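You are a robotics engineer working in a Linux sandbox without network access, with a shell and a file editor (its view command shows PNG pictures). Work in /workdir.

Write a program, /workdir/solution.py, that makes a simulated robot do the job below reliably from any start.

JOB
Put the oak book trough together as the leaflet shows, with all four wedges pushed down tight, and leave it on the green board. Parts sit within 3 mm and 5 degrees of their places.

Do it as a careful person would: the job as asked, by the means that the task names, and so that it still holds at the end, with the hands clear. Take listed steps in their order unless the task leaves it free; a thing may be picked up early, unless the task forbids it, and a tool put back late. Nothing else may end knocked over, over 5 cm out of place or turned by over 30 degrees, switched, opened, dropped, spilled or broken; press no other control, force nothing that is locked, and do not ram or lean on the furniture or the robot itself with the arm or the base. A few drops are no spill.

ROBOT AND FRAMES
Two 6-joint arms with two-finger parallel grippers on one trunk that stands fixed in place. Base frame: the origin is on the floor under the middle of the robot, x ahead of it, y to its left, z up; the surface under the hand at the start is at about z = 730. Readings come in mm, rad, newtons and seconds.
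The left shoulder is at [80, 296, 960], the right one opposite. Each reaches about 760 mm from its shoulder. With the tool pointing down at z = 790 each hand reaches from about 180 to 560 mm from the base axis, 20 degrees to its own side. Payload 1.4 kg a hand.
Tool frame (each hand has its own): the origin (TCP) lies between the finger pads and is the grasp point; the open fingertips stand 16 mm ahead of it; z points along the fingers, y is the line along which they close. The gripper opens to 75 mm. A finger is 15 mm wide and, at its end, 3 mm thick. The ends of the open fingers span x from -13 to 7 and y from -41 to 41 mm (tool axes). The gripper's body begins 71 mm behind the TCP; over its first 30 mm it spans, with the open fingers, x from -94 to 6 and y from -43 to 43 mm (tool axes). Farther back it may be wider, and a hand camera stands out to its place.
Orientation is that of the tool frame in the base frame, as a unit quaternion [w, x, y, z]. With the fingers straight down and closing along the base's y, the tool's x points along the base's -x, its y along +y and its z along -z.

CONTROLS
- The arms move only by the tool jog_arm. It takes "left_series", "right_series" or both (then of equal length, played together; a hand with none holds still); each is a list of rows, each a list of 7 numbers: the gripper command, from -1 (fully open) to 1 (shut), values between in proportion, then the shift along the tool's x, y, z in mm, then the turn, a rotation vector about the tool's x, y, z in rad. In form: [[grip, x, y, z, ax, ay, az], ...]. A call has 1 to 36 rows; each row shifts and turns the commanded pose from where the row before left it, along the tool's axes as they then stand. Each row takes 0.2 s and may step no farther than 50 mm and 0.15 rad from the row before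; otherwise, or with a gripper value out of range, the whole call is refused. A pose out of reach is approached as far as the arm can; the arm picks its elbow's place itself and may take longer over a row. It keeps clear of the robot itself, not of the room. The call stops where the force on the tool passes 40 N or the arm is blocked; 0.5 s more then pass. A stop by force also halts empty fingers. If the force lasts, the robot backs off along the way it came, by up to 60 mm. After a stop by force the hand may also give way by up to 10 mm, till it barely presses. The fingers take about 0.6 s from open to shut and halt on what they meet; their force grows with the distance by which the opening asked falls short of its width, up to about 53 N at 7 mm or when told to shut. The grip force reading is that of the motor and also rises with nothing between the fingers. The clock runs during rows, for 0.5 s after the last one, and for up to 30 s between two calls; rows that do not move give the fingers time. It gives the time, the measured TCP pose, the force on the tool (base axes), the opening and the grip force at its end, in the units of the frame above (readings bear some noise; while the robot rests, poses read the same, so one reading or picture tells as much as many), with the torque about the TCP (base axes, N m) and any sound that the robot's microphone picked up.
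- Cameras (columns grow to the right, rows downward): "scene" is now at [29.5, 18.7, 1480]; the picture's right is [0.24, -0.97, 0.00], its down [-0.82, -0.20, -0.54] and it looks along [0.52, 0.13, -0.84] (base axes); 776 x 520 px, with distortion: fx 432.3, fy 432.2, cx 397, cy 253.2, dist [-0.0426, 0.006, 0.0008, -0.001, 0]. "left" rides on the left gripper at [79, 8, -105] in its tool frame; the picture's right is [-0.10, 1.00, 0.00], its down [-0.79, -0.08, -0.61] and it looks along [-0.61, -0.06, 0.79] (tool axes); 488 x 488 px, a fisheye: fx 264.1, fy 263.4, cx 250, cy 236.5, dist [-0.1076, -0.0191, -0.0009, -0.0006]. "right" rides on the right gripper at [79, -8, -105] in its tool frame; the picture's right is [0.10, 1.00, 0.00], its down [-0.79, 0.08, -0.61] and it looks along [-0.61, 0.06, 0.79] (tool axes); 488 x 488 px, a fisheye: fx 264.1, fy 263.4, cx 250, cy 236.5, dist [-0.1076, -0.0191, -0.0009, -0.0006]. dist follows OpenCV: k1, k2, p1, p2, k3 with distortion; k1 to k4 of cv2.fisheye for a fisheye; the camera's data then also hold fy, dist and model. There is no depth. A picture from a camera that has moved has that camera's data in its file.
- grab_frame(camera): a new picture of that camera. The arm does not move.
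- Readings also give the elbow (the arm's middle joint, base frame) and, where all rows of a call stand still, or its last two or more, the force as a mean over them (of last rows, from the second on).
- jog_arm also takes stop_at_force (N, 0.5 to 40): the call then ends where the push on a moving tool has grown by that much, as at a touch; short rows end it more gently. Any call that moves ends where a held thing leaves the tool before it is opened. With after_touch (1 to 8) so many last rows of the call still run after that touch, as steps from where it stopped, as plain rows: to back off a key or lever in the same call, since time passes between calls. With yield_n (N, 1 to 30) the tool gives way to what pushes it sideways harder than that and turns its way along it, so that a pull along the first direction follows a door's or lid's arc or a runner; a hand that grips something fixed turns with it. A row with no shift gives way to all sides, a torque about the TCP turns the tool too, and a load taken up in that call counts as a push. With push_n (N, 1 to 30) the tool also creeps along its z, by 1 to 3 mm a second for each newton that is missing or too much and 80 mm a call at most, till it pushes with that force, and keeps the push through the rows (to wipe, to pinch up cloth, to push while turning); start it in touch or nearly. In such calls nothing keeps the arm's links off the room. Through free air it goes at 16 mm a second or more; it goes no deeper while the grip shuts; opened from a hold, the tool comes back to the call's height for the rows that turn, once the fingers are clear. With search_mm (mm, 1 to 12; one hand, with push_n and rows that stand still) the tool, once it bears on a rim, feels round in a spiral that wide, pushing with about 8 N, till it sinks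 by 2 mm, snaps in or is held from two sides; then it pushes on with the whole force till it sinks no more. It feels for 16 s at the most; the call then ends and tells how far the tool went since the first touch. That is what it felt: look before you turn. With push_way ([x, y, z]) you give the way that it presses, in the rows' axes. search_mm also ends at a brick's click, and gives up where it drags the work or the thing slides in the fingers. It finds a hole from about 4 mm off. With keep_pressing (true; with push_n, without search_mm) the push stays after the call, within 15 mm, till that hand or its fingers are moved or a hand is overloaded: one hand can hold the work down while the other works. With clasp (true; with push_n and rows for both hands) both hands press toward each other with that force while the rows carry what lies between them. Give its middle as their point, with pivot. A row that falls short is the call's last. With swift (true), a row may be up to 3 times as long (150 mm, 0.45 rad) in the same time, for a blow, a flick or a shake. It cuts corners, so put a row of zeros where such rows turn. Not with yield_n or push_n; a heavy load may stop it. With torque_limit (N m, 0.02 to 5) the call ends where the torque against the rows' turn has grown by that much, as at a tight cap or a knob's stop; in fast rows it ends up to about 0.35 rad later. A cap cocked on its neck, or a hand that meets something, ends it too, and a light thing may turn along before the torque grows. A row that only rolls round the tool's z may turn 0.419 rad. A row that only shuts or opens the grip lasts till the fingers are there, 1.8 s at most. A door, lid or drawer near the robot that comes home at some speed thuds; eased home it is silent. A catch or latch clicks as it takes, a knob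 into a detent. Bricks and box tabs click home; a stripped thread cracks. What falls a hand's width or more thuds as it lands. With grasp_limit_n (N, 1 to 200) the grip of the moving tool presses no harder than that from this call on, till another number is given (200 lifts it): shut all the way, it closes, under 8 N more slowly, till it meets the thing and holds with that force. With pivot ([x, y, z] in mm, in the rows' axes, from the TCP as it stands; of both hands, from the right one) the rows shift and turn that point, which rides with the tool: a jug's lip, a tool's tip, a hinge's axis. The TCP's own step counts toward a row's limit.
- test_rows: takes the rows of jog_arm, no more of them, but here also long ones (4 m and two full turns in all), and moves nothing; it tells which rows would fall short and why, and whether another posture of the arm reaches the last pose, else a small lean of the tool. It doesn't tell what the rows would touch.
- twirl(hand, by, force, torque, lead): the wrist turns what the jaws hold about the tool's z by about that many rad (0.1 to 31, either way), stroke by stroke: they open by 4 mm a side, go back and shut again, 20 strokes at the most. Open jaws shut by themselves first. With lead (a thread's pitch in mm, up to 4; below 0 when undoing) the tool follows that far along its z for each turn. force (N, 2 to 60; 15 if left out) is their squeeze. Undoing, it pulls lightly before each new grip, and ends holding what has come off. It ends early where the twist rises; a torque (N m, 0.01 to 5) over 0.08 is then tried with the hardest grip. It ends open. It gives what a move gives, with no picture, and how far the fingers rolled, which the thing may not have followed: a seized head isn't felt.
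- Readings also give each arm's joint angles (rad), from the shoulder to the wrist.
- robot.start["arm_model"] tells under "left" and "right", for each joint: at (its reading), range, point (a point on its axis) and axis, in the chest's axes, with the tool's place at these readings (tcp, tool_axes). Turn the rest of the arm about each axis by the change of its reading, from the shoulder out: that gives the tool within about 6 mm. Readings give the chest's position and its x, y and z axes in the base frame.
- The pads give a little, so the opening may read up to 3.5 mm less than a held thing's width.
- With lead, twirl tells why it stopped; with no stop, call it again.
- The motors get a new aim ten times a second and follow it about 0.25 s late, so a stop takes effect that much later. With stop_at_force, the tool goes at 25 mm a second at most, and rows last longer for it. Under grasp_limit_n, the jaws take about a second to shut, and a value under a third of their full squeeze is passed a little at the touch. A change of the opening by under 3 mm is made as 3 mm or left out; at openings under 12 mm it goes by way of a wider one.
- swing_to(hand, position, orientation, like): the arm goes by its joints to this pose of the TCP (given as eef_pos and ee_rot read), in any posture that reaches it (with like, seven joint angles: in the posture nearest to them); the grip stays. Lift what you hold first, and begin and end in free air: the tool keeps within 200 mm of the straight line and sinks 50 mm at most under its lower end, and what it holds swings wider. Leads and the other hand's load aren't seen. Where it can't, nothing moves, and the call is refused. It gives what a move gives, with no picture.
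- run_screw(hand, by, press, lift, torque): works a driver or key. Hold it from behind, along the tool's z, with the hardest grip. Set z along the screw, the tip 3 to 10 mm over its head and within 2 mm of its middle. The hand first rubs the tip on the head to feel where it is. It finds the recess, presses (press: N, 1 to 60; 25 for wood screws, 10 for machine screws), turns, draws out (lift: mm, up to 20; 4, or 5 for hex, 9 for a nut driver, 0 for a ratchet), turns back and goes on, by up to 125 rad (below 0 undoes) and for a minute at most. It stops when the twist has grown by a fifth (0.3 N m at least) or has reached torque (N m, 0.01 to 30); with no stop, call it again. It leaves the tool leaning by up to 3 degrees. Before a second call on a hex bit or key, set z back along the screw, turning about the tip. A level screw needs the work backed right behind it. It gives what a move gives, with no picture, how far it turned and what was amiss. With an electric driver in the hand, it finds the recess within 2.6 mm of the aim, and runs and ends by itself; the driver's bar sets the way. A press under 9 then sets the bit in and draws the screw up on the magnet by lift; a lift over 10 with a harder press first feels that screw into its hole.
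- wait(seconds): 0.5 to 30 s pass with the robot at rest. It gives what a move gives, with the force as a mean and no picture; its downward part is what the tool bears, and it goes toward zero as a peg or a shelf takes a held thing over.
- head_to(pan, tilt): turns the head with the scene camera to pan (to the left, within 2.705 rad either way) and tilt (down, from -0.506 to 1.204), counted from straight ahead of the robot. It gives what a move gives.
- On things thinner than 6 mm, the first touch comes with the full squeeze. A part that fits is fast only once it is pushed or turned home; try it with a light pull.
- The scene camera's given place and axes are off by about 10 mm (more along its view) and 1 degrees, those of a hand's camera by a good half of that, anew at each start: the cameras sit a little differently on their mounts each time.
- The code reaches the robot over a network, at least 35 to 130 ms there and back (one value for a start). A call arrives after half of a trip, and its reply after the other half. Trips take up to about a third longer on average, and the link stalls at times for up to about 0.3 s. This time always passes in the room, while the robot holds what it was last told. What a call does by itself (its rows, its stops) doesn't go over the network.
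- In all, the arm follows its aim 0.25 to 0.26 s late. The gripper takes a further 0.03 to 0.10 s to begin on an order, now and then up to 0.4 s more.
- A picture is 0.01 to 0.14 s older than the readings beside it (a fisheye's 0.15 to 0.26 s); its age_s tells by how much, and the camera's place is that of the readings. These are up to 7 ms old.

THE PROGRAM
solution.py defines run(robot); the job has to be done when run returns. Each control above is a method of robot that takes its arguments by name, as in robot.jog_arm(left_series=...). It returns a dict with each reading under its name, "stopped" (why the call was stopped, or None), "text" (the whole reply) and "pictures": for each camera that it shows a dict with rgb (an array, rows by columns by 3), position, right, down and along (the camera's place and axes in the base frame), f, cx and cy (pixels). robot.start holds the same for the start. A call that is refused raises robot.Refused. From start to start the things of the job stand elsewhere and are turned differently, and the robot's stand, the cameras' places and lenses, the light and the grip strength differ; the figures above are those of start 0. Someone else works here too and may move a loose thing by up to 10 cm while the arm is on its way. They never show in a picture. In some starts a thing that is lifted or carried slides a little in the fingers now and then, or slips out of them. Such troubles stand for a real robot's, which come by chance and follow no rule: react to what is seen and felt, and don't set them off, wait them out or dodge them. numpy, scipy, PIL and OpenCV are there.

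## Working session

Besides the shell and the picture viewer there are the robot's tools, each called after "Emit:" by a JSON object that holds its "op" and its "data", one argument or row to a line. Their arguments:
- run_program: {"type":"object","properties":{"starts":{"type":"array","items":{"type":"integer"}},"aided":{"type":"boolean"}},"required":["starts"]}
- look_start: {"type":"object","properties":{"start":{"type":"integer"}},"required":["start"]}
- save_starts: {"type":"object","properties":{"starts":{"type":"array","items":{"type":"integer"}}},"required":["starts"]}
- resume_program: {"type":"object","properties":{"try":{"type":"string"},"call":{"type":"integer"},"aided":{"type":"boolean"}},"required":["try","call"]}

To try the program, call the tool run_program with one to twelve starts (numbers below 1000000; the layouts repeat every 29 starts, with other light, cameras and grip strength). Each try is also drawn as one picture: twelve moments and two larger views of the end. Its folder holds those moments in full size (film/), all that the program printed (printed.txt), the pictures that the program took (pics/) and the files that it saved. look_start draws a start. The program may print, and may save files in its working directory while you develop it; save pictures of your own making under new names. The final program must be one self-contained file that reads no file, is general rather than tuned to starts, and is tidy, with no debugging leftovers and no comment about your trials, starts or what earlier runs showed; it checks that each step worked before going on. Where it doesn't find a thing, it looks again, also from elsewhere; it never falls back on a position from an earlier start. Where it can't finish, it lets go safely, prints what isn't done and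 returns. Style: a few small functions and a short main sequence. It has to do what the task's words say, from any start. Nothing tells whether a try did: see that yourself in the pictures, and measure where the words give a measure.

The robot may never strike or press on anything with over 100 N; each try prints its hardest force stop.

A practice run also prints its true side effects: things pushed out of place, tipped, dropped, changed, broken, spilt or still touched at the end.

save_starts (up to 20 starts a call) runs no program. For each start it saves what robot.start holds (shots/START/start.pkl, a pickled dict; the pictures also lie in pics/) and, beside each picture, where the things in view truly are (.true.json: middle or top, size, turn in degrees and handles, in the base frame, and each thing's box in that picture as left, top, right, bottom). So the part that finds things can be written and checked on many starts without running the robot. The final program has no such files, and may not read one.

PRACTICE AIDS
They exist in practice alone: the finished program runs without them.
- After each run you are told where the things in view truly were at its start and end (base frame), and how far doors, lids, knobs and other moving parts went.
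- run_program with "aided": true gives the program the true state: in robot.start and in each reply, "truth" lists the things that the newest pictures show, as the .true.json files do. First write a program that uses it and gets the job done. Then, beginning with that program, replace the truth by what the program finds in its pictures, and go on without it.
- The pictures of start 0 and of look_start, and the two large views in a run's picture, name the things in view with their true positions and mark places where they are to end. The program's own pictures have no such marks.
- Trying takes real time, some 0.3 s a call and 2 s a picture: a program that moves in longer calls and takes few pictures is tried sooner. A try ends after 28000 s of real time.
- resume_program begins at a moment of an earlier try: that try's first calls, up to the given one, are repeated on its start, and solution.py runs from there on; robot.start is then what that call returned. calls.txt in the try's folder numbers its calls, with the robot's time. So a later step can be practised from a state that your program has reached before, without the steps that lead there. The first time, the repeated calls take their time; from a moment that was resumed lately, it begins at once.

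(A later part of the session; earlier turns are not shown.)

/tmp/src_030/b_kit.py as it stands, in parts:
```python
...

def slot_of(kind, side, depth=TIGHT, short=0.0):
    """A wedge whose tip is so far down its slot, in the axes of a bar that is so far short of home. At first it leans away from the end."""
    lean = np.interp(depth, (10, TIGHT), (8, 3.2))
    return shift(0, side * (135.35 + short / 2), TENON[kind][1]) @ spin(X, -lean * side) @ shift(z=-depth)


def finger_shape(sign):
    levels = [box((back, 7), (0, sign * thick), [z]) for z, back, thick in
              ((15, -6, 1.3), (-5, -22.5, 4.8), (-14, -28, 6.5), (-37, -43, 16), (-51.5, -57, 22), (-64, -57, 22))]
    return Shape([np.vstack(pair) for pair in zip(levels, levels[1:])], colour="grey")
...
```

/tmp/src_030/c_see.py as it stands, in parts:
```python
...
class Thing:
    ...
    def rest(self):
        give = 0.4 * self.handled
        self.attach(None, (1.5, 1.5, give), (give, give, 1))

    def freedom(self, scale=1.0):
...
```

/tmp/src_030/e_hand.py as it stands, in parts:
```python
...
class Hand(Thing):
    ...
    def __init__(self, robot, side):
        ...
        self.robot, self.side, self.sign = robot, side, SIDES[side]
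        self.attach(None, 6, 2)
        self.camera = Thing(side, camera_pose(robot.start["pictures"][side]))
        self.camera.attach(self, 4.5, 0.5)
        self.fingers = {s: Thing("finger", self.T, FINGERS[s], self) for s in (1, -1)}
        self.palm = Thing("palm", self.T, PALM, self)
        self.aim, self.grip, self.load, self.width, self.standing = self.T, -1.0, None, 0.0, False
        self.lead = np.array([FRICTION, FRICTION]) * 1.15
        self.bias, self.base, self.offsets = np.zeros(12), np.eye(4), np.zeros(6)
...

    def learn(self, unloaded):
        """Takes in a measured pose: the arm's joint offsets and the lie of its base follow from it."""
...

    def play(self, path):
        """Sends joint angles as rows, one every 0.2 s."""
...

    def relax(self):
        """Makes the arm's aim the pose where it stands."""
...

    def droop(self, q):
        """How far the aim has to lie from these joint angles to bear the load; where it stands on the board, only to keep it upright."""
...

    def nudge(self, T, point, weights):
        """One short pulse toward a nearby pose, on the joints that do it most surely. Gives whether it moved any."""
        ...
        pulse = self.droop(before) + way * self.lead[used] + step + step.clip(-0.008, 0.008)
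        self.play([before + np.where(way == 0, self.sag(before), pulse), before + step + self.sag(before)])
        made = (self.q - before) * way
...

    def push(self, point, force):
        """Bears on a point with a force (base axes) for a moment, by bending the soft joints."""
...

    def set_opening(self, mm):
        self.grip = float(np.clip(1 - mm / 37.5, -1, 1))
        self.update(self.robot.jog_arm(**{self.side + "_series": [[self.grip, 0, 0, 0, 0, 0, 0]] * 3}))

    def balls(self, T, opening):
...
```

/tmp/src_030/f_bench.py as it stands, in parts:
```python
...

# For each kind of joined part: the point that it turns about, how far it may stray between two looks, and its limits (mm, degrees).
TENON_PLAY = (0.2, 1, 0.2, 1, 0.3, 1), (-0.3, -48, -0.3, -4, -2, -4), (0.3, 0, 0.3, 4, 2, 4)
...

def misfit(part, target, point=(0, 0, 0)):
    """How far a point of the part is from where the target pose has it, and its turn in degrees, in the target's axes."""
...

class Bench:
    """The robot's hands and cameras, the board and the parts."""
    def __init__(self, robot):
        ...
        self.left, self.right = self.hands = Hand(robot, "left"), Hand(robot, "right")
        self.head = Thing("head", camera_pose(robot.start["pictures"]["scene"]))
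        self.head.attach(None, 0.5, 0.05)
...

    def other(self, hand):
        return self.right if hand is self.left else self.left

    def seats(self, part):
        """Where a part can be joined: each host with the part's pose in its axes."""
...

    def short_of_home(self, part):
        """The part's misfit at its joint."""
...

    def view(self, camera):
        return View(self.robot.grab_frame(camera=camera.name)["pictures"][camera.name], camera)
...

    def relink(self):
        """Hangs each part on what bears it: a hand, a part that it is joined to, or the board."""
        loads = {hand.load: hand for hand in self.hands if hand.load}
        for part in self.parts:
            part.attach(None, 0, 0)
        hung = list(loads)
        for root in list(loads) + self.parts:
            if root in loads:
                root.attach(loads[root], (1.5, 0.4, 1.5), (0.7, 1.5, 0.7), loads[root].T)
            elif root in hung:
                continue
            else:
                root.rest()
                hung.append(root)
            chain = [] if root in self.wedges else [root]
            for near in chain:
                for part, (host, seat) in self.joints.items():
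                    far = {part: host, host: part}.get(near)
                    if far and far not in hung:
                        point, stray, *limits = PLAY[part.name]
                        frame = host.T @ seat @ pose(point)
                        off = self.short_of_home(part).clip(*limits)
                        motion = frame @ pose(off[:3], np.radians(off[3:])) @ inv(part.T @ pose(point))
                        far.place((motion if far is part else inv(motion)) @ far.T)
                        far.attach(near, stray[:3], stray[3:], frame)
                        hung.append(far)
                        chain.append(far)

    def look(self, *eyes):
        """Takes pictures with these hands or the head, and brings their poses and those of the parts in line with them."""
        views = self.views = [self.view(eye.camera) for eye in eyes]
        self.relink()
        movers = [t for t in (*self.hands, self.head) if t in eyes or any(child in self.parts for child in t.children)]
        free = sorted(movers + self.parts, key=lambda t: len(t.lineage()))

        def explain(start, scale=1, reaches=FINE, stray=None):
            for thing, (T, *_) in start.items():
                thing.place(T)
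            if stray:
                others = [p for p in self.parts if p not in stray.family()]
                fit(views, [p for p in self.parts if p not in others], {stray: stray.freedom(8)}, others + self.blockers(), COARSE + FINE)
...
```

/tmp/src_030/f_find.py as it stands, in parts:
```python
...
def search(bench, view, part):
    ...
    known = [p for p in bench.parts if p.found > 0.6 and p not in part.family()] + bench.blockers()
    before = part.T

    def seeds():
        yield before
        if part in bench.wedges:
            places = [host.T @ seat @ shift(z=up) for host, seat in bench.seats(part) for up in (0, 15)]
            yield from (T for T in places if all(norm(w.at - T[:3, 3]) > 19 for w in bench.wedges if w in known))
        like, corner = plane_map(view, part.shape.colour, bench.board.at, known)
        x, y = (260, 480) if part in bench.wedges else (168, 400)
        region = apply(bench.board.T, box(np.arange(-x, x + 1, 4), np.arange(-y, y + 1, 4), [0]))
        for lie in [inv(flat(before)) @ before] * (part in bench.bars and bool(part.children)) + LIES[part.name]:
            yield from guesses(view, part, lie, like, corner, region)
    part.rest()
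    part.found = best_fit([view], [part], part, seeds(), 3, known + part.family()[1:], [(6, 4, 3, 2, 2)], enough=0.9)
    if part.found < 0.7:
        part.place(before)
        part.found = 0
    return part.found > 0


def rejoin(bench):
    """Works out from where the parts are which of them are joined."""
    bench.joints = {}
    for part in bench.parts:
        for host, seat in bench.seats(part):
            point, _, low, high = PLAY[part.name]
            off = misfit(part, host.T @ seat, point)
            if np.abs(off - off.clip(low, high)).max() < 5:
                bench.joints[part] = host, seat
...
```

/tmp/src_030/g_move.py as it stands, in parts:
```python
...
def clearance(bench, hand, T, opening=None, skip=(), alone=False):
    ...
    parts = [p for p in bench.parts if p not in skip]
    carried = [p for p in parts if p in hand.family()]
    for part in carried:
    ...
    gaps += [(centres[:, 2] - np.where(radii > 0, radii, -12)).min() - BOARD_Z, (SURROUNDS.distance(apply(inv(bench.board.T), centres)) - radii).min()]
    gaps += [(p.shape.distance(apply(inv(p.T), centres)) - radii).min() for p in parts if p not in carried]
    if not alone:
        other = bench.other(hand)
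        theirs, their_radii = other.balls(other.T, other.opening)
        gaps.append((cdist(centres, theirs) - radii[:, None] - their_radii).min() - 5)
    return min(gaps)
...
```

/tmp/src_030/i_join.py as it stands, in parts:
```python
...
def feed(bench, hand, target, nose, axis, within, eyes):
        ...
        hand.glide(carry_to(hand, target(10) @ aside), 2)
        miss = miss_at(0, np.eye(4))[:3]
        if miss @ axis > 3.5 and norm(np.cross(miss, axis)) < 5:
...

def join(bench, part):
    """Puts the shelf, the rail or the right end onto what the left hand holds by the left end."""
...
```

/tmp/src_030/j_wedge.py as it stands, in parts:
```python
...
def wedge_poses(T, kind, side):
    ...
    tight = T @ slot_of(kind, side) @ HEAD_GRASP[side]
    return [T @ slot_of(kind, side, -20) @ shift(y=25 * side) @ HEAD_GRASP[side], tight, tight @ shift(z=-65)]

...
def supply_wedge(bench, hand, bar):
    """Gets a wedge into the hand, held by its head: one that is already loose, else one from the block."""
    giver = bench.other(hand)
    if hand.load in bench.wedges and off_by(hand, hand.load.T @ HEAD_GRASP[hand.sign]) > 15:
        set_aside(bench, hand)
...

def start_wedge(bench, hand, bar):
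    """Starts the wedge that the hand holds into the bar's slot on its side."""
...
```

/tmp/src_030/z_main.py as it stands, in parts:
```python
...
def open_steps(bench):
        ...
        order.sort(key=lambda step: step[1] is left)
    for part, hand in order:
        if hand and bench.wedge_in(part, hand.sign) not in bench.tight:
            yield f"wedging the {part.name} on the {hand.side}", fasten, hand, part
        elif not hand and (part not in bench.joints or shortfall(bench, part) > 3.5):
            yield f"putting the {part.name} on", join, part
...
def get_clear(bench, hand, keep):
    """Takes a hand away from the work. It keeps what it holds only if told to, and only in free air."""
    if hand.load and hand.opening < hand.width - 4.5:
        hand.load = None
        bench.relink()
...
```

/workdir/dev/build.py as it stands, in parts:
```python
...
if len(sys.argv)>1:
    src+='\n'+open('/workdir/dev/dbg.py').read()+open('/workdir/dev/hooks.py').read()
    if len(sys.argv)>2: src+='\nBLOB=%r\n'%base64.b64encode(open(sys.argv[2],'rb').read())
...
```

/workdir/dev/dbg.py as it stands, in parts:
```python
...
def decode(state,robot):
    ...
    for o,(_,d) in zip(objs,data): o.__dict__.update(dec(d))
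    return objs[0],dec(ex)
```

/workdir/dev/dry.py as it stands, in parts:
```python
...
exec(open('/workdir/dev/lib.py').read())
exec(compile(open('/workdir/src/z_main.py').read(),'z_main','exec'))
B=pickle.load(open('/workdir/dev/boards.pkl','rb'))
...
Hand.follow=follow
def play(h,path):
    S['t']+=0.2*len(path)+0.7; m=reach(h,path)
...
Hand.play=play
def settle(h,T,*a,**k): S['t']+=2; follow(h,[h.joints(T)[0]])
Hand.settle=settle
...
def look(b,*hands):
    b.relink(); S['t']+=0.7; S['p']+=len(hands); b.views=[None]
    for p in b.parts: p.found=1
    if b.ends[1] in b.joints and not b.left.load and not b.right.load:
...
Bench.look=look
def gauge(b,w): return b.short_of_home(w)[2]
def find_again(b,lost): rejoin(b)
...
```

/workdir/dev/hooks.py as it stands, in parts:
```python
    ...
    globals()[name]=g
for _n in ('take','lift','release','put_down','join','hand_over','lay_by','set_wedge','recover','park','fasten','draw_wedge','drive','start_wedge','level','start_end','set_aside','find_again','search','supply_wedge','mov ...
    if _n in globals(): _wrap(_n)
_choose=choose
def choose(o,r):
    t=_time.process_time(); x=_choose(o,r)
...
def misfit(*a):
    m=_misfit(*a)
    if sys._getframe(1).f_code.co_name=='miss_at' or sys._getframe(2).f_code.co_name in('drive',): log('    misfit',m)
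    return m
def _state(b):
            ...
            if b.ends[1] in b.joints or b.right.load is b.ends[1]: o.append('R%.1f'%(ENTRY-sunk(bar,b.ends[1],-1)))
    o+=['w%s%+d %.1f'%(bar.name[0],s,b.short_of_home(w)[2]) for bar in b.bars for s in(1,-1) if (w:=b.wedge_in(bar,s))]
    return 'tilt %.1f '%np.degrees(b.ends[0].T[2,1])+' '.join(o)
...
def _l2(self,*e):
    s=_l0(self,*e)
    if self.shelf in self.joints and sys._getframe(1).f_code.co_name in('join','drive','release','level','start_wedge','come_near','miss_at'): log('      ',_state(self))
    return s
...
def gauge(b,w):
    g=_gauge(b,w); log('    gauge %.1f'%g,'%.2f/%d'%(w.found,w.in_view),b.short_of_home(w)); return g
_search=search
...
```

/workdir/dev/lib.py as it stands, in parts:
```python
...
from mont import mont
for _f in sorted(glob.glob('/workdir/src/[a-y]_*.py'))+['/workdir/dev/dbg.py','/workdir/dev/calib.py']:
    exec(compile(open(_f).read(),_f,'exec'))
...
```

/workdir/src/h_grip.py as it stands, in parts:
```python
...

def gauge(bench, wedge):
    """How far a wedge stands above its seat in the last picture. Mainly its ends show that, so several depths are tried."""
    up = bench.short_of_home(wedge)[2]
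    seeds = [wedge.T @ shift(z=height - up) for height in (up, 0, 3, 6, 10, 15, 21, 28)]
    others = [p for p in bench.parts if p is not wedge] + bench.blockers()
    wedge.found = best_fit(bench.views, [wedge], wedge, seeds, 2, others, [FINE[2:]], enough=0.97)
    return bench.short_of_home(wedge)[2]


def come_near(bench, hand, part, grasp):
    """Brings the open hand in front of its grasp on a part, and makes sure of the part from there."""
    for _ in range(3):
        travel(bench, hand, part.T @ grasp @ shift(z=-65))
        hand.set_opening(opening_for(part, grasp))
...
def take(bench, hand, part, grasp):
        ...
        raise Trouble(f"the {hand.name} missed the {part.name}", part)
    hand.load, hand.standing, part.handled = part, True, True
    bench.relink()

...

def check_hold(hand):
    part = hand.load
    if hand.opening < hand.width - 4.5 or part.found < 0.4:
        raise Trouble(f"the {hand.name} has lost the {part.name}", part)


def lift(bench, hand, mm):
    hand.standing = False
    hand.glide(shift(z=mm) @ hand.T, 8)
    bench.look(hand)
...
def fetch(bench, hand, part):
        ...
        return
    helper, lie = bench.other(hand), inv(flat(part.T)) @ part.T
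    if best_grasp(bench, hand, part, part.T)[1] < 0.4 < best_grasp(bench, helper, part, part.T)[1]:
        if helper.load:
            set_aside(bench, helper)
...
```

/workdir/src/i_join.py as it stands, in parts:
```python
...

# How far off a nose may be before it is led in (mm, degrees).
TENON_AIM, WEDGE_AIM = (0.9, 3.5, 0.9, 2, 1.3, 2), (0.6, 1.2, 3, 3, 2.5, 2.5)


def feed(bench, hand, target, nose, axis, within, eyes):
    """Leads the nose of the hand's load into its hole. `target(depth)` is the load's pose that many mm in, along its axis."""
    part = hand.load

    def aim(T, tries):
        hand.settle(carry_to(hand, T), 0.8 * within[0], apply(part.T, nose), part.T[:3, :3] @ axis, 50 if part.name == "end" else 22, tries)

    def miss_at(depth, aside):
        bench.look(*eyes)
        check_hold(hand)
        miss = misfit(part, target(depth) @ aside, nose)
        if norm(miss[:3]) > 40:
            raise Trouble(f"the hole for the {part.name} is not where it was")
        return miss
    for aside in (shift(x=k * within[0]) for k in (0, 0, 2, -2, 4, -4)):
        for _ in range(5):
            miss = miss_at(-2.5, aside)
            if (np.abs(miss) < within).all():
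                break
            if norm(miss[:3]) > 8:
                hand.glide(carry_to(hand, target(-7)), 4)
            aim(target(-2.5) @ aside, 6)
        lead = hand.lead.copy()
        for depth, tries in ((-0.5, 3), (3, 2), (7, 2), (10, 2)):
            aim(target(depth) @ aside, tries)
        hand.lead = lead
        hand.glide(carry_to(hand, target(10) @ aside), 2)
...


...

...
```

```bash
cd /workdir; cat > /tmp/ed1.py <<'EOF'
import re
def sub(f, a, b, n=1):
    s=open('/workdir/src/'+f).read()
    assert s.count(a)>=1, (f, a)
    assert n==0 or s.count(a)==n, (f, a, s.count(a))
    open('/workdir/src/'+f,'w').write(s.replace(a,b))
def cut(f, start, end, new):
    s=open('/workdir/src/'+f).read()
    i=s.index(start); j=s.index(end,i) if end else len(s)
    open('/workdir/src/'+f,'w').write(s[:i]+new+s[j:])
EOF
cat > /tmp/ed2.py <<'EOF'
exec(open('/tmp/ed1.py').read())
f='e_hand.py'
sub(f,'''        self.attach(None, 6, 2)
        self.camera = Thing''','''        self.attach(None, 6, 2)
        self.other, self.seen_at = None, self.at
        self.camera = Thing''')
sub(f,'''        self.aim, self.grip, self.load, self.width, self.standing = self.T, -1.0, None, 0.0, False
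''','''        self.aim, self.grip, self.burden, self.unbent = self.T, -1.0, None, None
        self.load, self.hold, self.width, self.standing, self.firm = None, None, 0.0, False, False
''')
sub(f,'''    def learn(self, unloaded):''','''    def expect(self):
        """Before a picture: the farther the hand has gone since the last one, the less of what that showed still holds."""
        far, self.seen_at = min(norm(self.at - self.seen_at) / 100, 1), self.at
        if not self.burden:
            self.offsets = self.offsets + (0.1 + 0.3 * far) * (self.bias[:6] - self.offsets)
        self.place(self.pose_at(self.q))
        self.attach(None, 3 + 3 * far, 1 + far)

    def learn(self, unloaded):''')
cut(f,'    def play(self, path):','    def relax(self):','''    def rows(self, aims):
        """The rows that take the arm's aim through these joint angles."""
        rows = []
        for q in aims:
            for T in between(self.aim, links(self.side, q)[-1], 42):
                step, self.aim = inv(self.aim) @ T, T
                rows.append([self.grip, *step[:3, 3].tolist(), *rotvec(step).tolist()])
        return rows

''')
cut(f,'    def droop(self, q):','    def nudge(self','''    def bend(self, q, forces):
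        """How far the aim has to lie from joint angles q to put forces (base axes) on points that ride with the tool."""
        T = self.pose_at(q)
        J = self.jacobian(T[:3, 3], q)
        return sum(force @ (lever(apply(T @ inv(self.T), point) - T[:3, 3]) @ J)[:3] for point, force in forces) / STIFFNESS

    def droop(self, q):
        """The bend that bears the load and puts the burden on it. A load that stands on the board is only kept upright."""
        if not self.load:
            return np.zeros(6)
        forces = [(apply(p.T, p.shape.corners.mean(0)), WEIGHT[p.name] * Z) for p in self.load.family()]
        if self.standing:
            forces.append((self.load.at, -Z - sum(force for _, force in forces)))
        if self.burden:
            forces.append((apply(self.T, self.burden[0]), self.burden[1]))
        return self.bend(q, forces)

    def sag(self, q):
        return (self.lead[0] - self.lead[1]) * 0.35 + self.droop(q)

    def aims(self, path):
        """Aims that take the arm through these joint angles, each joint led by its friction, and let it rest at the last."""
        steps = np.diff([self.q] + list(path), axis=0)
        aims = [q + self.sag(q) + 0.8 * FRICTION * np.tanh(step / 0.002) for q, step in zip(path, steps)]
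        return aims + [aims[-1], path[-1] + self.sag(path[-1])]

    def follow(self, path):
        play({self: self.aims(path)})

    def glide(self, T, step=12):
        glide({self: T}, step)

''')
sub(f,'''        self.play([before + np.where(way == 0, self.sag(before), pulse), before + step + self.sag(before)])''',
'''        play({self: [before + np.where(way == 0, self.sag(before), pulse), before + step + self.sag(before)]})''')
cut(f,'    def push(self, point, force):','    def set_opening','')
sub(f,'''        self.update(self.robot.jog_arm(**{self.side + "_series": [[self.grip, 0, 0, 0, 0, 0, 0]] * 3}))
''','''        send({self: [[self.grip, 0, 0, 0, 0, 0, 0]] * 3})
''')
open('/workdir/src/'+f,'a').write('''

def send(series):
    """Sends each hand its rows. Both hands are read afterwards, since one may have pushed the other."""
    hand = next(iter(series))
    reply = hand.robot.jog_arm(**{h.side + "_series": rows for h, rows in series.items()})
    hand.update(reply)
    hand.other.update(reply)
    return reply


def play(aims):
    """Takes the aims of one hand or both through joint angles, one every 0.2 s."""
    series = {hand: hand.rows(path) for hand, path in aims.items()}
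    count = max(map(len, series.values()))
    for k in range(0, count, 36):
        reply = send({hand: (rows + [[hand.grip, 0, 0, 0, 0, 0, 0]] * (count - len(rows)))[k:k + 36] for hand, rows in series.items()})
        if reply["stopped"] or "out of reach" in reply["text"]:
            for hand in aims:
                hand.relax()
            raise Trouble(f"the arm was stopped: {reply['stopped'] or 'out of reach'}")


def glide(goals, step):
    """Takes one hand or both straight to their goals, so many mm a row."""
    play({hand: hand.aims([hand.joints(P)[0] for P in between(hand.T, T, step)]) for hand, T in goals.items()})


def brace(hands, point, force):
    """From their next move on, the first hand puts a force (base axes) on a point and the second holds against it."""
    for hand, sign in zip(hands, (1, -1)):
        hand.unbent = hand.unbent if hand.burden else hand.offsets
        hand.burden = apply(inv(hand.T), point), sign * force


def let_up(hands):
    """The hands that are braced stop pressing together, and stay where they are."""
    goals = {hand: hand.T for hand in hands if hand.burden}
    for hand in goals:
        hand.burden, hand.offsets = None, hand.unbent
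    if goals:
        glide(goals, 12)


def push(hands, point, force, sway=0.0):
    """The first hand bears on a point with a force for a moment, by bending its soft joints, and the second holds against it.

    With sway, a side force circles round the force's line and grows to so many newtons."""
    def aim(hand, force):
        bend = hand.bend(hand.q, [(point, force)])
        return hand.q + hand.sag(hand.q) + bend + FRICTION * np.tanh(bend / FRICTION)
    way = force / norm(force)
    side = np.cross(way, X) / norm(np.cross(way, X))
    circles = [force + sway * (k + 6) / 23 * apply(spin(way, 60 * k), side) for k in range(18 * bool(sway))]
    for forces in ([force * k / 4 for k in range(1, 5)] + circles + [force] * 2, [force * 0.6, force * 0.3, 0 * force, 0 * force]):
        play({hand: [aim(hand, sign * f) for f in forces] for hand, sign in zip(hands, (1, -1))})
''')

f='b_kit.py'
cut(f,'def slot_of(','def finger_shape','''def slot_of(kind, side, depth=TIGHT, short=0.0):
    """A wedge whose tip is so far down its slot, in the axes of a bar that is so far short of home.

    At first its head leans away from the end; lower down its tip keeps away from the mortise's rim."""
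    middle, lean = (np.interp(depth, (8, 22, TIGHT), values) for values in ((135.5, 136.6, 135.35), (7, 2, 3.2)))
    return shift(0, side * (middle + short / 2), TENON[kind][1]) @ spin(X, -lean * side) @ shift(z=-depth)


''')

f='c_see.py'
sub(f,'''        give = 0.4 * self.handled
        self.attach(None, (1.5, 1.5, give), (give, give, 1))
''','''        if self.handled:
            self.attach(None, (3, 3, 0.4), (0.4, 0.4, 1.5))
        else:
            self.attach(None, (1.5, 1.5, 0), (0, 0, 1))
''')

f='f_bench.py'
cut(f,'# For each kind of joined part','def misfit','''# The point that a joined part turns about.
PIVOTS = {"shelf": (0, 119, 0), "rail": (0, 119, 0), "end": (-21, 0, 39), "wedge": (0, 0, 36)}
# For each kind of joint: how far it may stray between two looks, and its lower and upper limits (mm, degrees).
PLAY = {"loose": ((0.2, 1, 0.2, 1, 0.3, 1), (-0.3, -48, -0.3, -4, -2, -4), (0.3, 0, 0.3, 4, 2, 4)),
        "wedged": ((0.2, 0.4, 0.2, 1, 0.3, 0.7), (-0.3, -2, -0.3, -4, -2, -3), (0.3, 0, 0.3, 4, 2, 3)),
        "framed": ((0.2, 0.4, 0.2, 0.1, 0.3, 0.1), (-0.4, -2.5, -0.4, -0.2, -1, -0.2), (0.4, 2.5, 0.4, 0.2, 1, 0.2)),
        "pocket": ((0.1,) * 6, (-0.2,) * 6, (0.2,) * 6),
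        "slot": ((0.2, 0.3, 0.4, 0.7, 0.4, 0.5), (-0.4, -1, -2, -4, -2, -3), (0.4, 1.5, 40, 4, 2, 3))}


''')
sub(f,'''class Bench:''','''def share_found(things):
    """What share of these things' outlines the last pictures showed, and how much of them was in view."""
    in_view = sum(t.in_view for t in things)
    return sum(t.found * t.in_view for t in things) / max(in_view, 1), in_view


class Bench:''')
sub(f,'''        self.head = Thing("head"''','''        self.left.other, self.right.other = self.right, self.left
        self.head = Thing("head"''')
cut(f,'    def other(self, hand):','    def seats(','')
cut(f,'    def short_of_home(','    def view(','''    def height(self, wedge):
        """How far a wedge stands above its seat."""
        host, seat = self.joints[wedge]
        return misfit(wedge, host.T @ seat)[2]

    def joint(self, part):
        """A joined part's host, its seat there and its play. Between two standing ends the rail keeps parallel to the shelf."""
        host, seat = self.joints[part]
        if part in self.wedges:
            return host, seat, PLAY["pocket" if host is self.block else "slot"]
        if part is self.rail and self.ends[1] in self.joints and self.right.load is not self.ends[1]:
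            return self.shelf, inv(seat_of("shelf")) @ seat, PLAY["framed"]
        return host, seat, PLAY["wedged" if self.wedge_in(part, 1) in self.tight else "loose"]

''')
cut(f,'    def relink(self):',None,'''    def relink(self):
        """Hangs each part on what bears it: a hand, a part that it is joined to, or the board."""
        loads = {hand.load: hand for hand in self.hands if hand.load}
        joints = {part: self.joint(part) for part in self.joints}
        for part in self.parts:
            part.attach(None, 0, 0)
        hung = list(loads)
        for root in list(loads) + self.parts:
            if root in loads:
                give = 0.1 if loads[root].firm else 1.5
                root.attach(loads[root], (give, 0.4, give), (0.5, give, 0.5), loads[root].T)
            elif root in hung:
                continue
            else:
                root.rest()
                hung.append(root)
            chain = [] if root in self.wedges else [root]
            for near in chain:
                for part, (host, seat, (stray, *limits)) in joints.items():
                    far = {part: host, host: part}.get(near)
                    if far and far not in hung:
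                        point = PIVOTS[part.name]
                        frame = host.T @ seat @ pose(point)
                        off = misfit(part, host.T @ seat, point).clip(*limits)
                        motion = frame @ pose(off[:3], np.radians(off[3:])) @ inv(part.T @ pose(point))
                        far.place((motion if far is part else inv(motion)) @ far.T)
                        far.attach(near, stray[:3], stray[3:], frame)
                        hung.append(far)
                        chain.append(far)

    def look(self, *eyes):
        """Takes pictures with these hands or the head, and brings their poses and those of the parts in line with them."""
        views = self.views = [self.view(eye.camera) for eye in eyes]
        hands = [hand for hand in self.hands if hand in eyes or hand.load]
        for hand in hands:
            hand.expect()
        self.relink()
        free = sorted({*eyes, *hands, *self.parts}, key=lambda t: (len(t.lineage()), t.name))

        def restore(state):
            for thing, (T, thing.found, thing.in_view) in state.items():
                thing.place(T)

        def explain(scale, reaches):
            share = fit(views, [self.board] + self.parts, {t: t.freedom(scale) for t in free}, self.blockers(), reaches)
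            return share, {t: (t.T, t.found, t.in_view) for t in free}
        before = {t: (t.T, t.found, t.in_view) for t in free}
        share, best = explain(1, FINE)
        if share < 0.85:
            restore(before)
            other_share, other = explain(2.5, COARSE + FINE)
            share, best = (other_share, other) if other_share > share + 0.03 else (share, best)
        restore(best)
        for root, drop in itertools.product([p for p in self.parts if p.parent not in self.parts], (0, 18, 36)):
            found, in_view = share_found(root.family())
            if found < 0.7 and in_view > 30 and (root.parent or not drop):  # it may have been pushed, or have slid in the fingers
                root.place(shift(z=-drop) @ root.T)
                others = [p for p in self.parts if p not in root.family()]
                fit(views, root.family(), {root: root.freedom(8)}, others + self.blockers(), COARSE + FINE)
                other_share, other = explain(1, FINE[2:])
                if other_share > share and (np.array(share_found(root.family())) > (found + 0.15, 0.7 * in_view)).all():
                    share, best = other_share, other
                restore(best)
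        for hand in hands:
            hand.learn(share > 0.8 and not hand.load)
        return share
''')

f='f_find.py'
cut(f,'    before = part.T\n','def rejoin','''    before = part.T

    def nearby():
        places = [host.T @ seat @ shift(z=up) for host, seat in bench.seats(part) for up in (0, 15)] if part in bench.wedges else []
        return [before] + [T for T in places if all(norm(w.at - T[:3, 3]) > 19 for w in bench.wedges if w in known)]

    def anywhere():
        like, corner = plane_map(view, part.shape.colour, bench.board.at, known)
        x, y = (260, 480) if part in bench.wedges else (168, 400)
        region = box(np.arange(-x, x + 1, 4), np.arange(-y, y + 1, 4), [0])
        beyond = (np.abs(region[:, :2]) - (165, 380)).max(1)
        if part in bench.wedges:  # the shadow of the board's edge looks like a wedge
            region = region[(beyond < -6) | (beyond > 22)]
        for lie in [inv(flat(before)) @ before] * (part in bench.bars and bool(part.children)) + LIES[part.name]:
            yield from guesses(view, part, lie, like, corner, apply(bench.board.T, region))
    part.rest()
    for seeds, least in ((nearby, 0.65 if part in bench.wedges else 0.9), (lambda: itertools.chain([before], anywhere()), 0.7)):
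        part.found = best_fit([view], [part], part, seeds(), 3, known + part.family()[1:], [(6, 4, 3, 2, 2)], enough=0.9)
        if part.found > least:
            return True
    part.place(before)
    part.found = 0
    return False


''')
sub(f,'''            point, _, low, high = PLAY[part.name]
            off = misfit(part, host.T @ seat, point)
''','''            _, low, high = PLAY["slot" if part in bench.wedges else "loose"]
            off = misfit(part, host.T @ seat, PIVOTS[part.name])
''')

f='g_move.py'
cut(f,'    carried = [p for p in parts','    gaps += [(p.shape.distance','''    gaps.append((centres[:, 2] - np.where(radii > 0, radii, -12)).min() - BOARD_Z)
    carried = [p for p in parts if p in hand.family()]
    for part in carried:
        points = apply(T @ inv(hand.T) @ part.T, part.shape.points[::7])
        centres, radii = np.vstack([centres, points]), np.r_[radii, 0.025 * norm(points - T[:3, 3], axis=1)]
        gaps.append(points[:, 2].min() + 12 - BOARD_Z)
    gaps.append((SURROUNDS.distance(apply(inv(bench.board.T), centres)) - radii).min())
''')
sub(f,'''        other = bench.other(hand)
        theirs, their_radii = other.balls(other.T, other.opening)
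''','''        theirs, their_radii = hand.other.balls(hand.other.T, hand.other.opening)
''')
sub(f,'''    other = bench.other(hand)
    now = other.T
''','''    other, now = hand.other, hand.other.T
''')

f='h_grip.py'
cut(f,'def gauge(','def come_near','''def gauge(bench, wedge):
    """Finds in the last picture how deep a wedge sits in its slot. Mainly its two ends show that, so each depth is tried."""
    bar, seat = bench.joints[wedge]
    others = [p for p in bench.parts if p is not wedge] + bench.blockers()

    def hits_less_misses(T):
        wedge.place(T)
        fit(bench.views, [wedge], {wedge: wedge.freedom()}, others, FINE[-2:])
        return (2 * wedge.found - 1) * wedge.in_view
    hits_less_misses(max((bar.T @ slot_of(bar.name, np.sign(seat[1, 3]), depth) for depth in np.arange(TIGHT + 1, 8, -1.5)), key=hits_less_misses))


''')
sub(f,'''    hand.load, hand.standing, part.handled = part, True, True
''','''    hand.load, hand.hold, hand.standing, hand.firm, part.handled = part, apply(inv(hand.T), part.at), True, False, True
''')
cut(f,'def check_hold(','def lift(','''def check_hold(hand):
    part = hand.load
    if hand.opening < hand.width - 4.5 or share_found(part.family())[0] < 0.4:
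        raise Trouble(f"the {hand.name} has lost the {part.name}", part)
    if part.name == "end" and norm(apply(hand.T, hand.hold) - part.at) > 18:
        raise Trouble(f"the {part.name} has slid in the {hand.name}", part)


''')
sub(f,'''    helper, lie = bench.other(hand), inv(flat(part.T)) @ part.T
    if best_grasp(bench, hand, part, part.T)[1] < 0.4 < best_grasp(bench, helper, part, part.T)[1]:
''','''    if hand.load:
        set_aside(bench, hand)
    helper, lie = hand.other, inv(flat(part.T)) @ part.T
    alone = part not in bench.joints and part is not bench.host(bench.shelf)
    if alone and best_grasp(bench, hand, part, part.T)[1] < 0.4 < best_grasp(bench, helper, part, part.T)[1]:
''')

f='i_join.py'
cut(f,'# How far off a nose','def tipped','''# How far off a nose may be before it is led in (mm, degrees).
TENON_AIM, WEDGE_AIM = (0.9, 3.5, 0.9, 2, 1.3, 2), (0.6, 1.2, 3, 3, 2.5, 2.5)
# Where a nose is aimed in one attempt after the other: across the board's length and square to that (mm).
ASIDES = (0, 0), (0, 0), (1.4, 0), (-1.4, 0), (0, 1.6), (0, -1.6)


def feed(bench, hands, target, nose, aside, slide=None):
    """Tries to lead the nose of the first hand's load into its hole while the second holds against it; gives whether it is in.

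    `target(depth)` is the load's pose that many mm in. A miss along `slide` has to be taken out by force."""
    hand, part = hands[0], hands[0].load
    axis, within, eyes = (-Z, WEDGE_AIM, hands) if part in bench.wedges else (Y, TENON_AIM, (*hands, bench.head))
    off, strain = pose(aside[0] * X + aside[1] * np.cross(X, axis)), 0

    def aim(depth, tries):
        hand.settle(carry_to(hand, target(depth) @ off), 0.8 * within[0], apply(part.T, nose), part.T[:3, :3] @ axis, 50 if part.name == "end" else 22, tries)

    def miss_at(T):
        bench.look(*eyes)
        check_hold(hand)
        miss = misfit(part, T(), nose)
        if norm(miss[:3]) > 45:
            raise Trouble(f"the hole for the {part.name} is not where it was")
        return miss
    for k in range(6):
        miss = miss_at(lambda: target(-3) @ off)
        if (np.abs(miss) < within).all():
            break
        if norm(miss[:3]) > 12:
            hand.glide(carry_to(hand, target(-8)), 4)
        elif slide is not None and k:
            strain -= 0.25 * np.clip(miss[:3] @ slide, -3, 3)
            brace(hands, apply(part.T, nose), strain * part.T[:3, :3] @ slide)
            glide({h: h.T for h in hands}, 12)
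        aim(-3, 6)
    lead = hand.lead.copy()
    aim(-0.5, 2)
    aim(3.5, 1)
    hand.lead = lead
    for newtons in (2, 3.5):
        push(hands, apply(part.T, nose), newtons * part.T[:3, :3] @ axis, 2.2 if part in bench.wedges else 1.5)
        miss = miss_at(lambda: target(0))[:3]
        depth, beside = miss @ axis, norm(np.cross(miss, axis))
        if not 0.5 < depth < 3.5 or beside > 2:
            break
    let_up(hands)
    if depth > 3.5 and beside < 9:
        return True
    aim(-6, 3)
    return False


''')
cut(f,'def start_bar(','def level(','''def start_bar(bench, bar):
    """Starts the shelf's or the rail's tenon in the left end."""
    def target(depth):
        return bench.ends[0].T @ seat_of(bar.name) @ shift(y=depth - ENTRY)
    if not any(feed(bench, bench.hands[::-1], target, (0, TIP, 0), aside) for aside in ASIDES):
        bench.right.glide(carry_to(bench.right, target(-25)), 5)
        raise Trouble(f"the {bar.name} does not enter")


''')
cut(f,'def start_end(','def shortfall','''def start_end(bench, end):
    """Starts the right end on both tenons: held aslant, it takes up the one that hangs lower first."""
    host, asides = bench.ends[0], {bar: iter(ASIDES) for bar in bench.bars}

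    def slanted(depth):
        lead = -10 if len(out) == 2 else np.clip(8 - depth, 0, 13)
        mouth = pose(apply(bar.T, (0, depth - TIP, 0)), host.T[:3, :3])
        return mouth @ pose(turn=np.cross(way, Y) * lead / (way @ way)) @ shift(-x, -END_HALF, -z)
    level(bench)
    while out := [bar for bar in bench.bars if sunk(bar, end, -1) < 3 or norm(misfit(end, slanted_at(bar))) > 9]:
        pass


''')
EOF
python3 /tmp/ed2.py
```

```text
(no output)
```

```bash
cd /workdir; cat > /tmp/ed3.py <<'EOF'
exec(open('/tmp/ed1.py').read())
f='i_join.py'
sub(f,'''    def miss_at(T):
        bench.look(*eyes)
        check_hold(hand)
        miss = misfit(part, T(), nose)
''','''    def miss_at(depth, off):
        bench.look(*eyes)
        check_hold(hand)
        miss = misfit(part, target(depth) @ off, nose)
''')
sub(f,'miss_at(lambda: target(-3) @ off)','miss_at(-3, off)')
sub(f,'miss_at(lambda: target(0))','miss_at(0, np.eye(4))')
cut(f,'    level(bench)\n    while out','def shortfall','''    level(bench)
    for _ in range(10):
        out = [bar for bar in bench.bars if sunk(bar, end, -1) < 3]
        if not out:
            return
        bar = min(out, key=lambda b: misfit(b, host.T @ seat_of(b.name), (0, -TIP, 0))[2])
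        (x, z), way = MORTISE[bar.name], seat_of(bench.bars[bar is bench.shelf].name)[:3, 3] - seat_of(bar.name)[:3, 3]
        feed(bench, bench.hands[::-1], slanted, (x, END_HALF, z), next(asides[bar], (0, 0)), None if len(out) == 2 else way / norm(way))
    bench.right.glide(carry_to(bench.right, end.T @ shift(y=-35)), 5)
    raise Trouble("the right end does not take up both tenons")


''')
cut(f,'def join(',None,'''def press_home(bench, part):
    """Both hands slide the part up to its shoulders, pressing against each other as hard as it takes."""
    (left, right), end = bench.hands, bench.ends[0]
    site, tilt = flat(end.T), np.degrees(end.T[2, 1])
    x, z = MORTISE.get(part.name, (12, 72))
    newtons, short, right.standing = 1.5, shortfall(bench, part), False
    for _ in range(14):
        wanted = max(short - 12, -3)
        T = tipped(site, tilt * max(wanted, 0) / ENTRY) if part.name == "end" else resting(bench, end, site)
        brace((right, left), apply(end.T, (x, -END_HALF, z)), newtons * T[:3, 1])
        glide({left: carry_to(left, T), right: carry_to(right, T @ seat_of(part.name) @ shift(y=-wanted))}, 4)
        bench.look(left, right)
        check_hold(right)
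        before, short = short, shortfall(bench, part)
        if short < 0.8 or (short < 3 and before - short < 0.4 and newtons > 4.5):
            break
        newtons = np.clip(newtons + np.clip((short - wanted) / 4, -1, 2), 1, 12)
    right.standing = part.name == "end"
    let_up(bench.hands)
    bench.look(left, right)


def join(bench, part):
    """Puts the shelf, the rail or the right end onto what the left hand holds by the left end."""
    (left, right), end = bench.hands, bench.ends[0]
    fetch(bench, right, part)
    if part not in bench.joints and right.standing:
        lift(bench, right, 8 if part.name == "end" else 25)
    fetch(bench, left, end)
    if part not in bench.joints:
        bring_together(bench, part)
        (start_bar if part in bench.bars else start_end)(bench, part)
        bench.joints[part] = bench.seats(part)[0]
    press_home(bench, part)
    release(bench, right)
    if part.name == "end":
        bench.tight.clear()
        release(bench, left)
''')
f='j_wedge.py'
sub(f,'slot_of(kind, side, -20) @ shift(y=25 * side)','slot_of(kind, side, -30) @ shift(y=25 * side)')
sub(f,'    giver = bench.other(hand)\n','    giver = hand.other\n')
cut(f,'def start_wedge(',None,'''def in_slot(bench, bar, side, depth):
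    """The pose of a wedge that is so far down the bar's slot on that side."""
    return bar.T @ slot_of(bar.name, side, depth, ENTRY - sunk(bar, bench.ends[side < 0], side))


def start_wedge(bench, hand, bar):
    """Starts the wedge that the hand holds into the bar's slot on its side."""
    side, target = hand.sign, functools.partial(in_slot, bench, bar, hand.sign)
    make_way(bench, hand.other, carry_to(hand, target(-20)))
    travel(bench, hand, carry_to(hand, target(-30) @ shift(y=25 * side)))
    hand.firm = False
    bench.look(hand)
    check_hold(hand)
    hand.firm = True  # against the dark slot the wedge shows badly, so this last free view of it has to do
    hand.glide(carry_to(hand, target(-10) @ shift(y=4 * side)), 6)
    if not any(feed(bench, [hand], target, (0, 0, 0), np.multiply(aside, (0.8, side))) for aside in ASIDES):
        hand.glide(carry_to(hand, target(-25)), 5)
        raise Trouble("the wedge does not enter")
    bench.joints[hand.load] = bar, slot_of(bar.name, side)


def drive(bench, hand, bar):
    """Leads the held wedge down the outer side of its slot, then pushes it tight, a little toward the trough so as not to tip that."""
    wedge, side, hand.firm = hand.load, hand.sign, True
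    for k, newtons in enumerate((9, 14, 18, 14, 18)):
        axes = flat(bar.T)[:3, :3]
        if bench.height(wedge) > 8:
            if k:
                hand.glide(shift(z=4) @ hand.T)
            brace([hand], wedge.at, axes @ (0, 0.8 * side, -1.5))
            depths = np.arange(TIGHT, TIGHT - bench.height(wedge), -3)[::-1]
            hand.follow([hand.joints(carry_to(hand, in_slot(bench, bar, side, depth)))[0] for depth in depths])
            let_up([hand])
        push([hand], apply(wedge.T, (0, 0, 58)), newtons * axes @ (0, -0.14 * side, -1))
        bench.look(hand)
        check_hold(hand)
        if k and bench.height(wedge) < 1:
            break
    if bench.height(wedge) > 3:
        raise Trouble("the wedge does not go down")


def fasten(bench, hand, bar):
    """Wedges the bar tight on the hand's side."""
    wedge = bench.wedge_in(bar, hand.sign)
    if wedge:
        if hand.load:
            set_aside(bench, hand)
        take(bench, hand, wedge, HEAD_GRASP[hand.sign])
    else:
        supply_wedge(bench, hand, bar)
        start_wedge(bench, hand, bar)
    drive(bench, hand, bar)
    bench.tight.append(hand.load)
    release(bench, hand)
''')
f='z_main.py'
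sub(f,'''    for part, hand in order:
''','''    for part, hand in order:
        wedged = bench.wedge_in(part, 1) if part in bench.bars else any(bench.wedge_in(bar, -1) for bar in bench.bars)
''')
sub(f,'(part not in bench.joints or shortfall(bench, part) > 3.5)','(part not in bench.joints or (shortfall(bench, part) > 4 and not wedged))')
sub(f,'''    if hand.load and hand.opening < hand.width - 4.5:
''','''    let_up(bench.hands)
    if hand.load and hand.opening < hand.width - 4.5:
''')
EOF
python3 /tmp/ed3.py; grep -n "bench.other\|short_of_home\|\.play(\|\.push(" src/*.py dev/*.py
python3 - <<'EOF'
import re
s=open('/workdir/dev/hooks.py').read()
s=s.replace("b.short_of_home(w)[2]","b.height(w)")
s=s.replace("g=_gauge(b,w); log('    gauge %.1f'%g,'%.2f/%d'%(w.found,w.in_view),b.short_of_home(w)); return g","_gauge(b,w); log('    gauge %.1f'%b.height(w),'%.2f/%d'%(w.found,w.in_view))")
s=s.replace("if sys._getframe(1).f_code.co_name=='miss_at' or sys._getframe(2).f_code.co_name in('drive',): log('    misfit',m)","if sys._getframe(1).f_code.co_name=='miss_at': log('    misfit',sys._getframe(1).f_locals['depth'],m)")
s=s.replace("in('join','drive',","in('press_home','drive',")
s=s.replace("'bring_together','feed'):","'bring_together','press_home'):")
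s=s.replace("_choose=choose\n","""_feed=feed
def feed(b,hs,t,n,aside,slide=None):
    log('feed',hs[0].load.name,aside,n,'' if slide is None else 'second'); r=_feed(b,hs,t,n,aside,slide); log('  FED',hs[0].load.name,r); return r
_brace=brace
def brace(hs,p,f): log('    brace',f); _brace(hs,p,f)
_push=push
def push(hs,p,f,sway=0):
    h=hs[0]; a=apply(inv(h.T),p); b=apply(inv(hs[-1].T),p); _push(hs,p,f,sway); R=h.load.T[:3,:3].T
    log('    push %.1f'%norm(f),'moved',R@(apply(h.T,a)-p),R@(apply(hs[-1].T,b)-p) if len(hs)>1 else '')
_choose=choose
""")
open('/workdir/dev/hooks.py','w').write(s)
s=open('/workdir/dev/dbg.py').read()
s=s.replace("    return objs[0],dec(ex)","""    b=objs[0]
    for h,o in (b.hands,b.hands[::-1]):
        if not hasattr(h,'other'): h.other,h.seen_at,h.burden,h.unbent,h.firm,h.hold=o,h.at,None,None,False,apply(inv(h.T),h.load.at) if h.load else None
    return b,dec(ex)""")
open('/workdir/dev/dbg.py','w').write(s)
s=open('/workdir/dev/dry.py').read()
i=s.index('def play(h,path):'); j=s.index('def settle(')
s=s[:i]+'''def play(aims):
  for h,path in aims.items():
    S['t']+=0.2*len(path)+0.7; m=reach(h,path)
    g=min((TRUNK.distance(c)-r).min() for c,r in (h.balls(links(h.side,q)[-1],h.opening) for q in path))
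    if m<0.02 or g<3: S['w'].append('push %s reach %.2f trunk %.0f'%(h.side[0],m,g))
def glide(goals,step):
    for h,T in goals.items(): follow(h,[h.joints(P)[0] for P in between(h.T,T,step)])
_push=push
def push(hs,p,f,sway=0):
    _push(hs,p,f,sway)
    if sway: h=hs[0]; setq(h,h.joints(pose(4*f/norm(f))@h.T)[0])
'''+s[j:]
s=s.replace("for p in b.parts: p.found=1","for p in b.parts: p.found,p.in_view=1,50").replace("def gauge(b,w): return b.short_of_home(w)[2]","def gauge(b,w): pass")
open('/workdir/dev/dry.py','w').write(s)
EOF
time python3 dev/dry.py 3 8
```

```text
dev/dry.py:55:def gauge(b,w): return b.short_of_home(w)[2]
dev/exp_base.py:21:        return s.play([s.cq+(q-s.cq)*(i+1)/n for i in range(n)],**k)
dev/hooks.py:70:    o+=['w%s%+d %.1f'%(bar.name[0],s,b.short_of_home(w)[2]) for bar in b.bars for s in(1,-1) if (w:=b.wedge_in(bar,s))]
dev/hooks.py:80:    g=_gauge(b,w); log('    gauge %.1f'%g,'%.2f/%d'%(w.found,w.in_view),b.short_of_home(w)); return g
3 [432.  81.] t=771 pics=180 cpu=20 rail 28 
8 [532.  78.] t=860 pics=196 cpu=25 rail 28 
real	0m46.420s
user	0m46.308s
sys	0m0.106s
```

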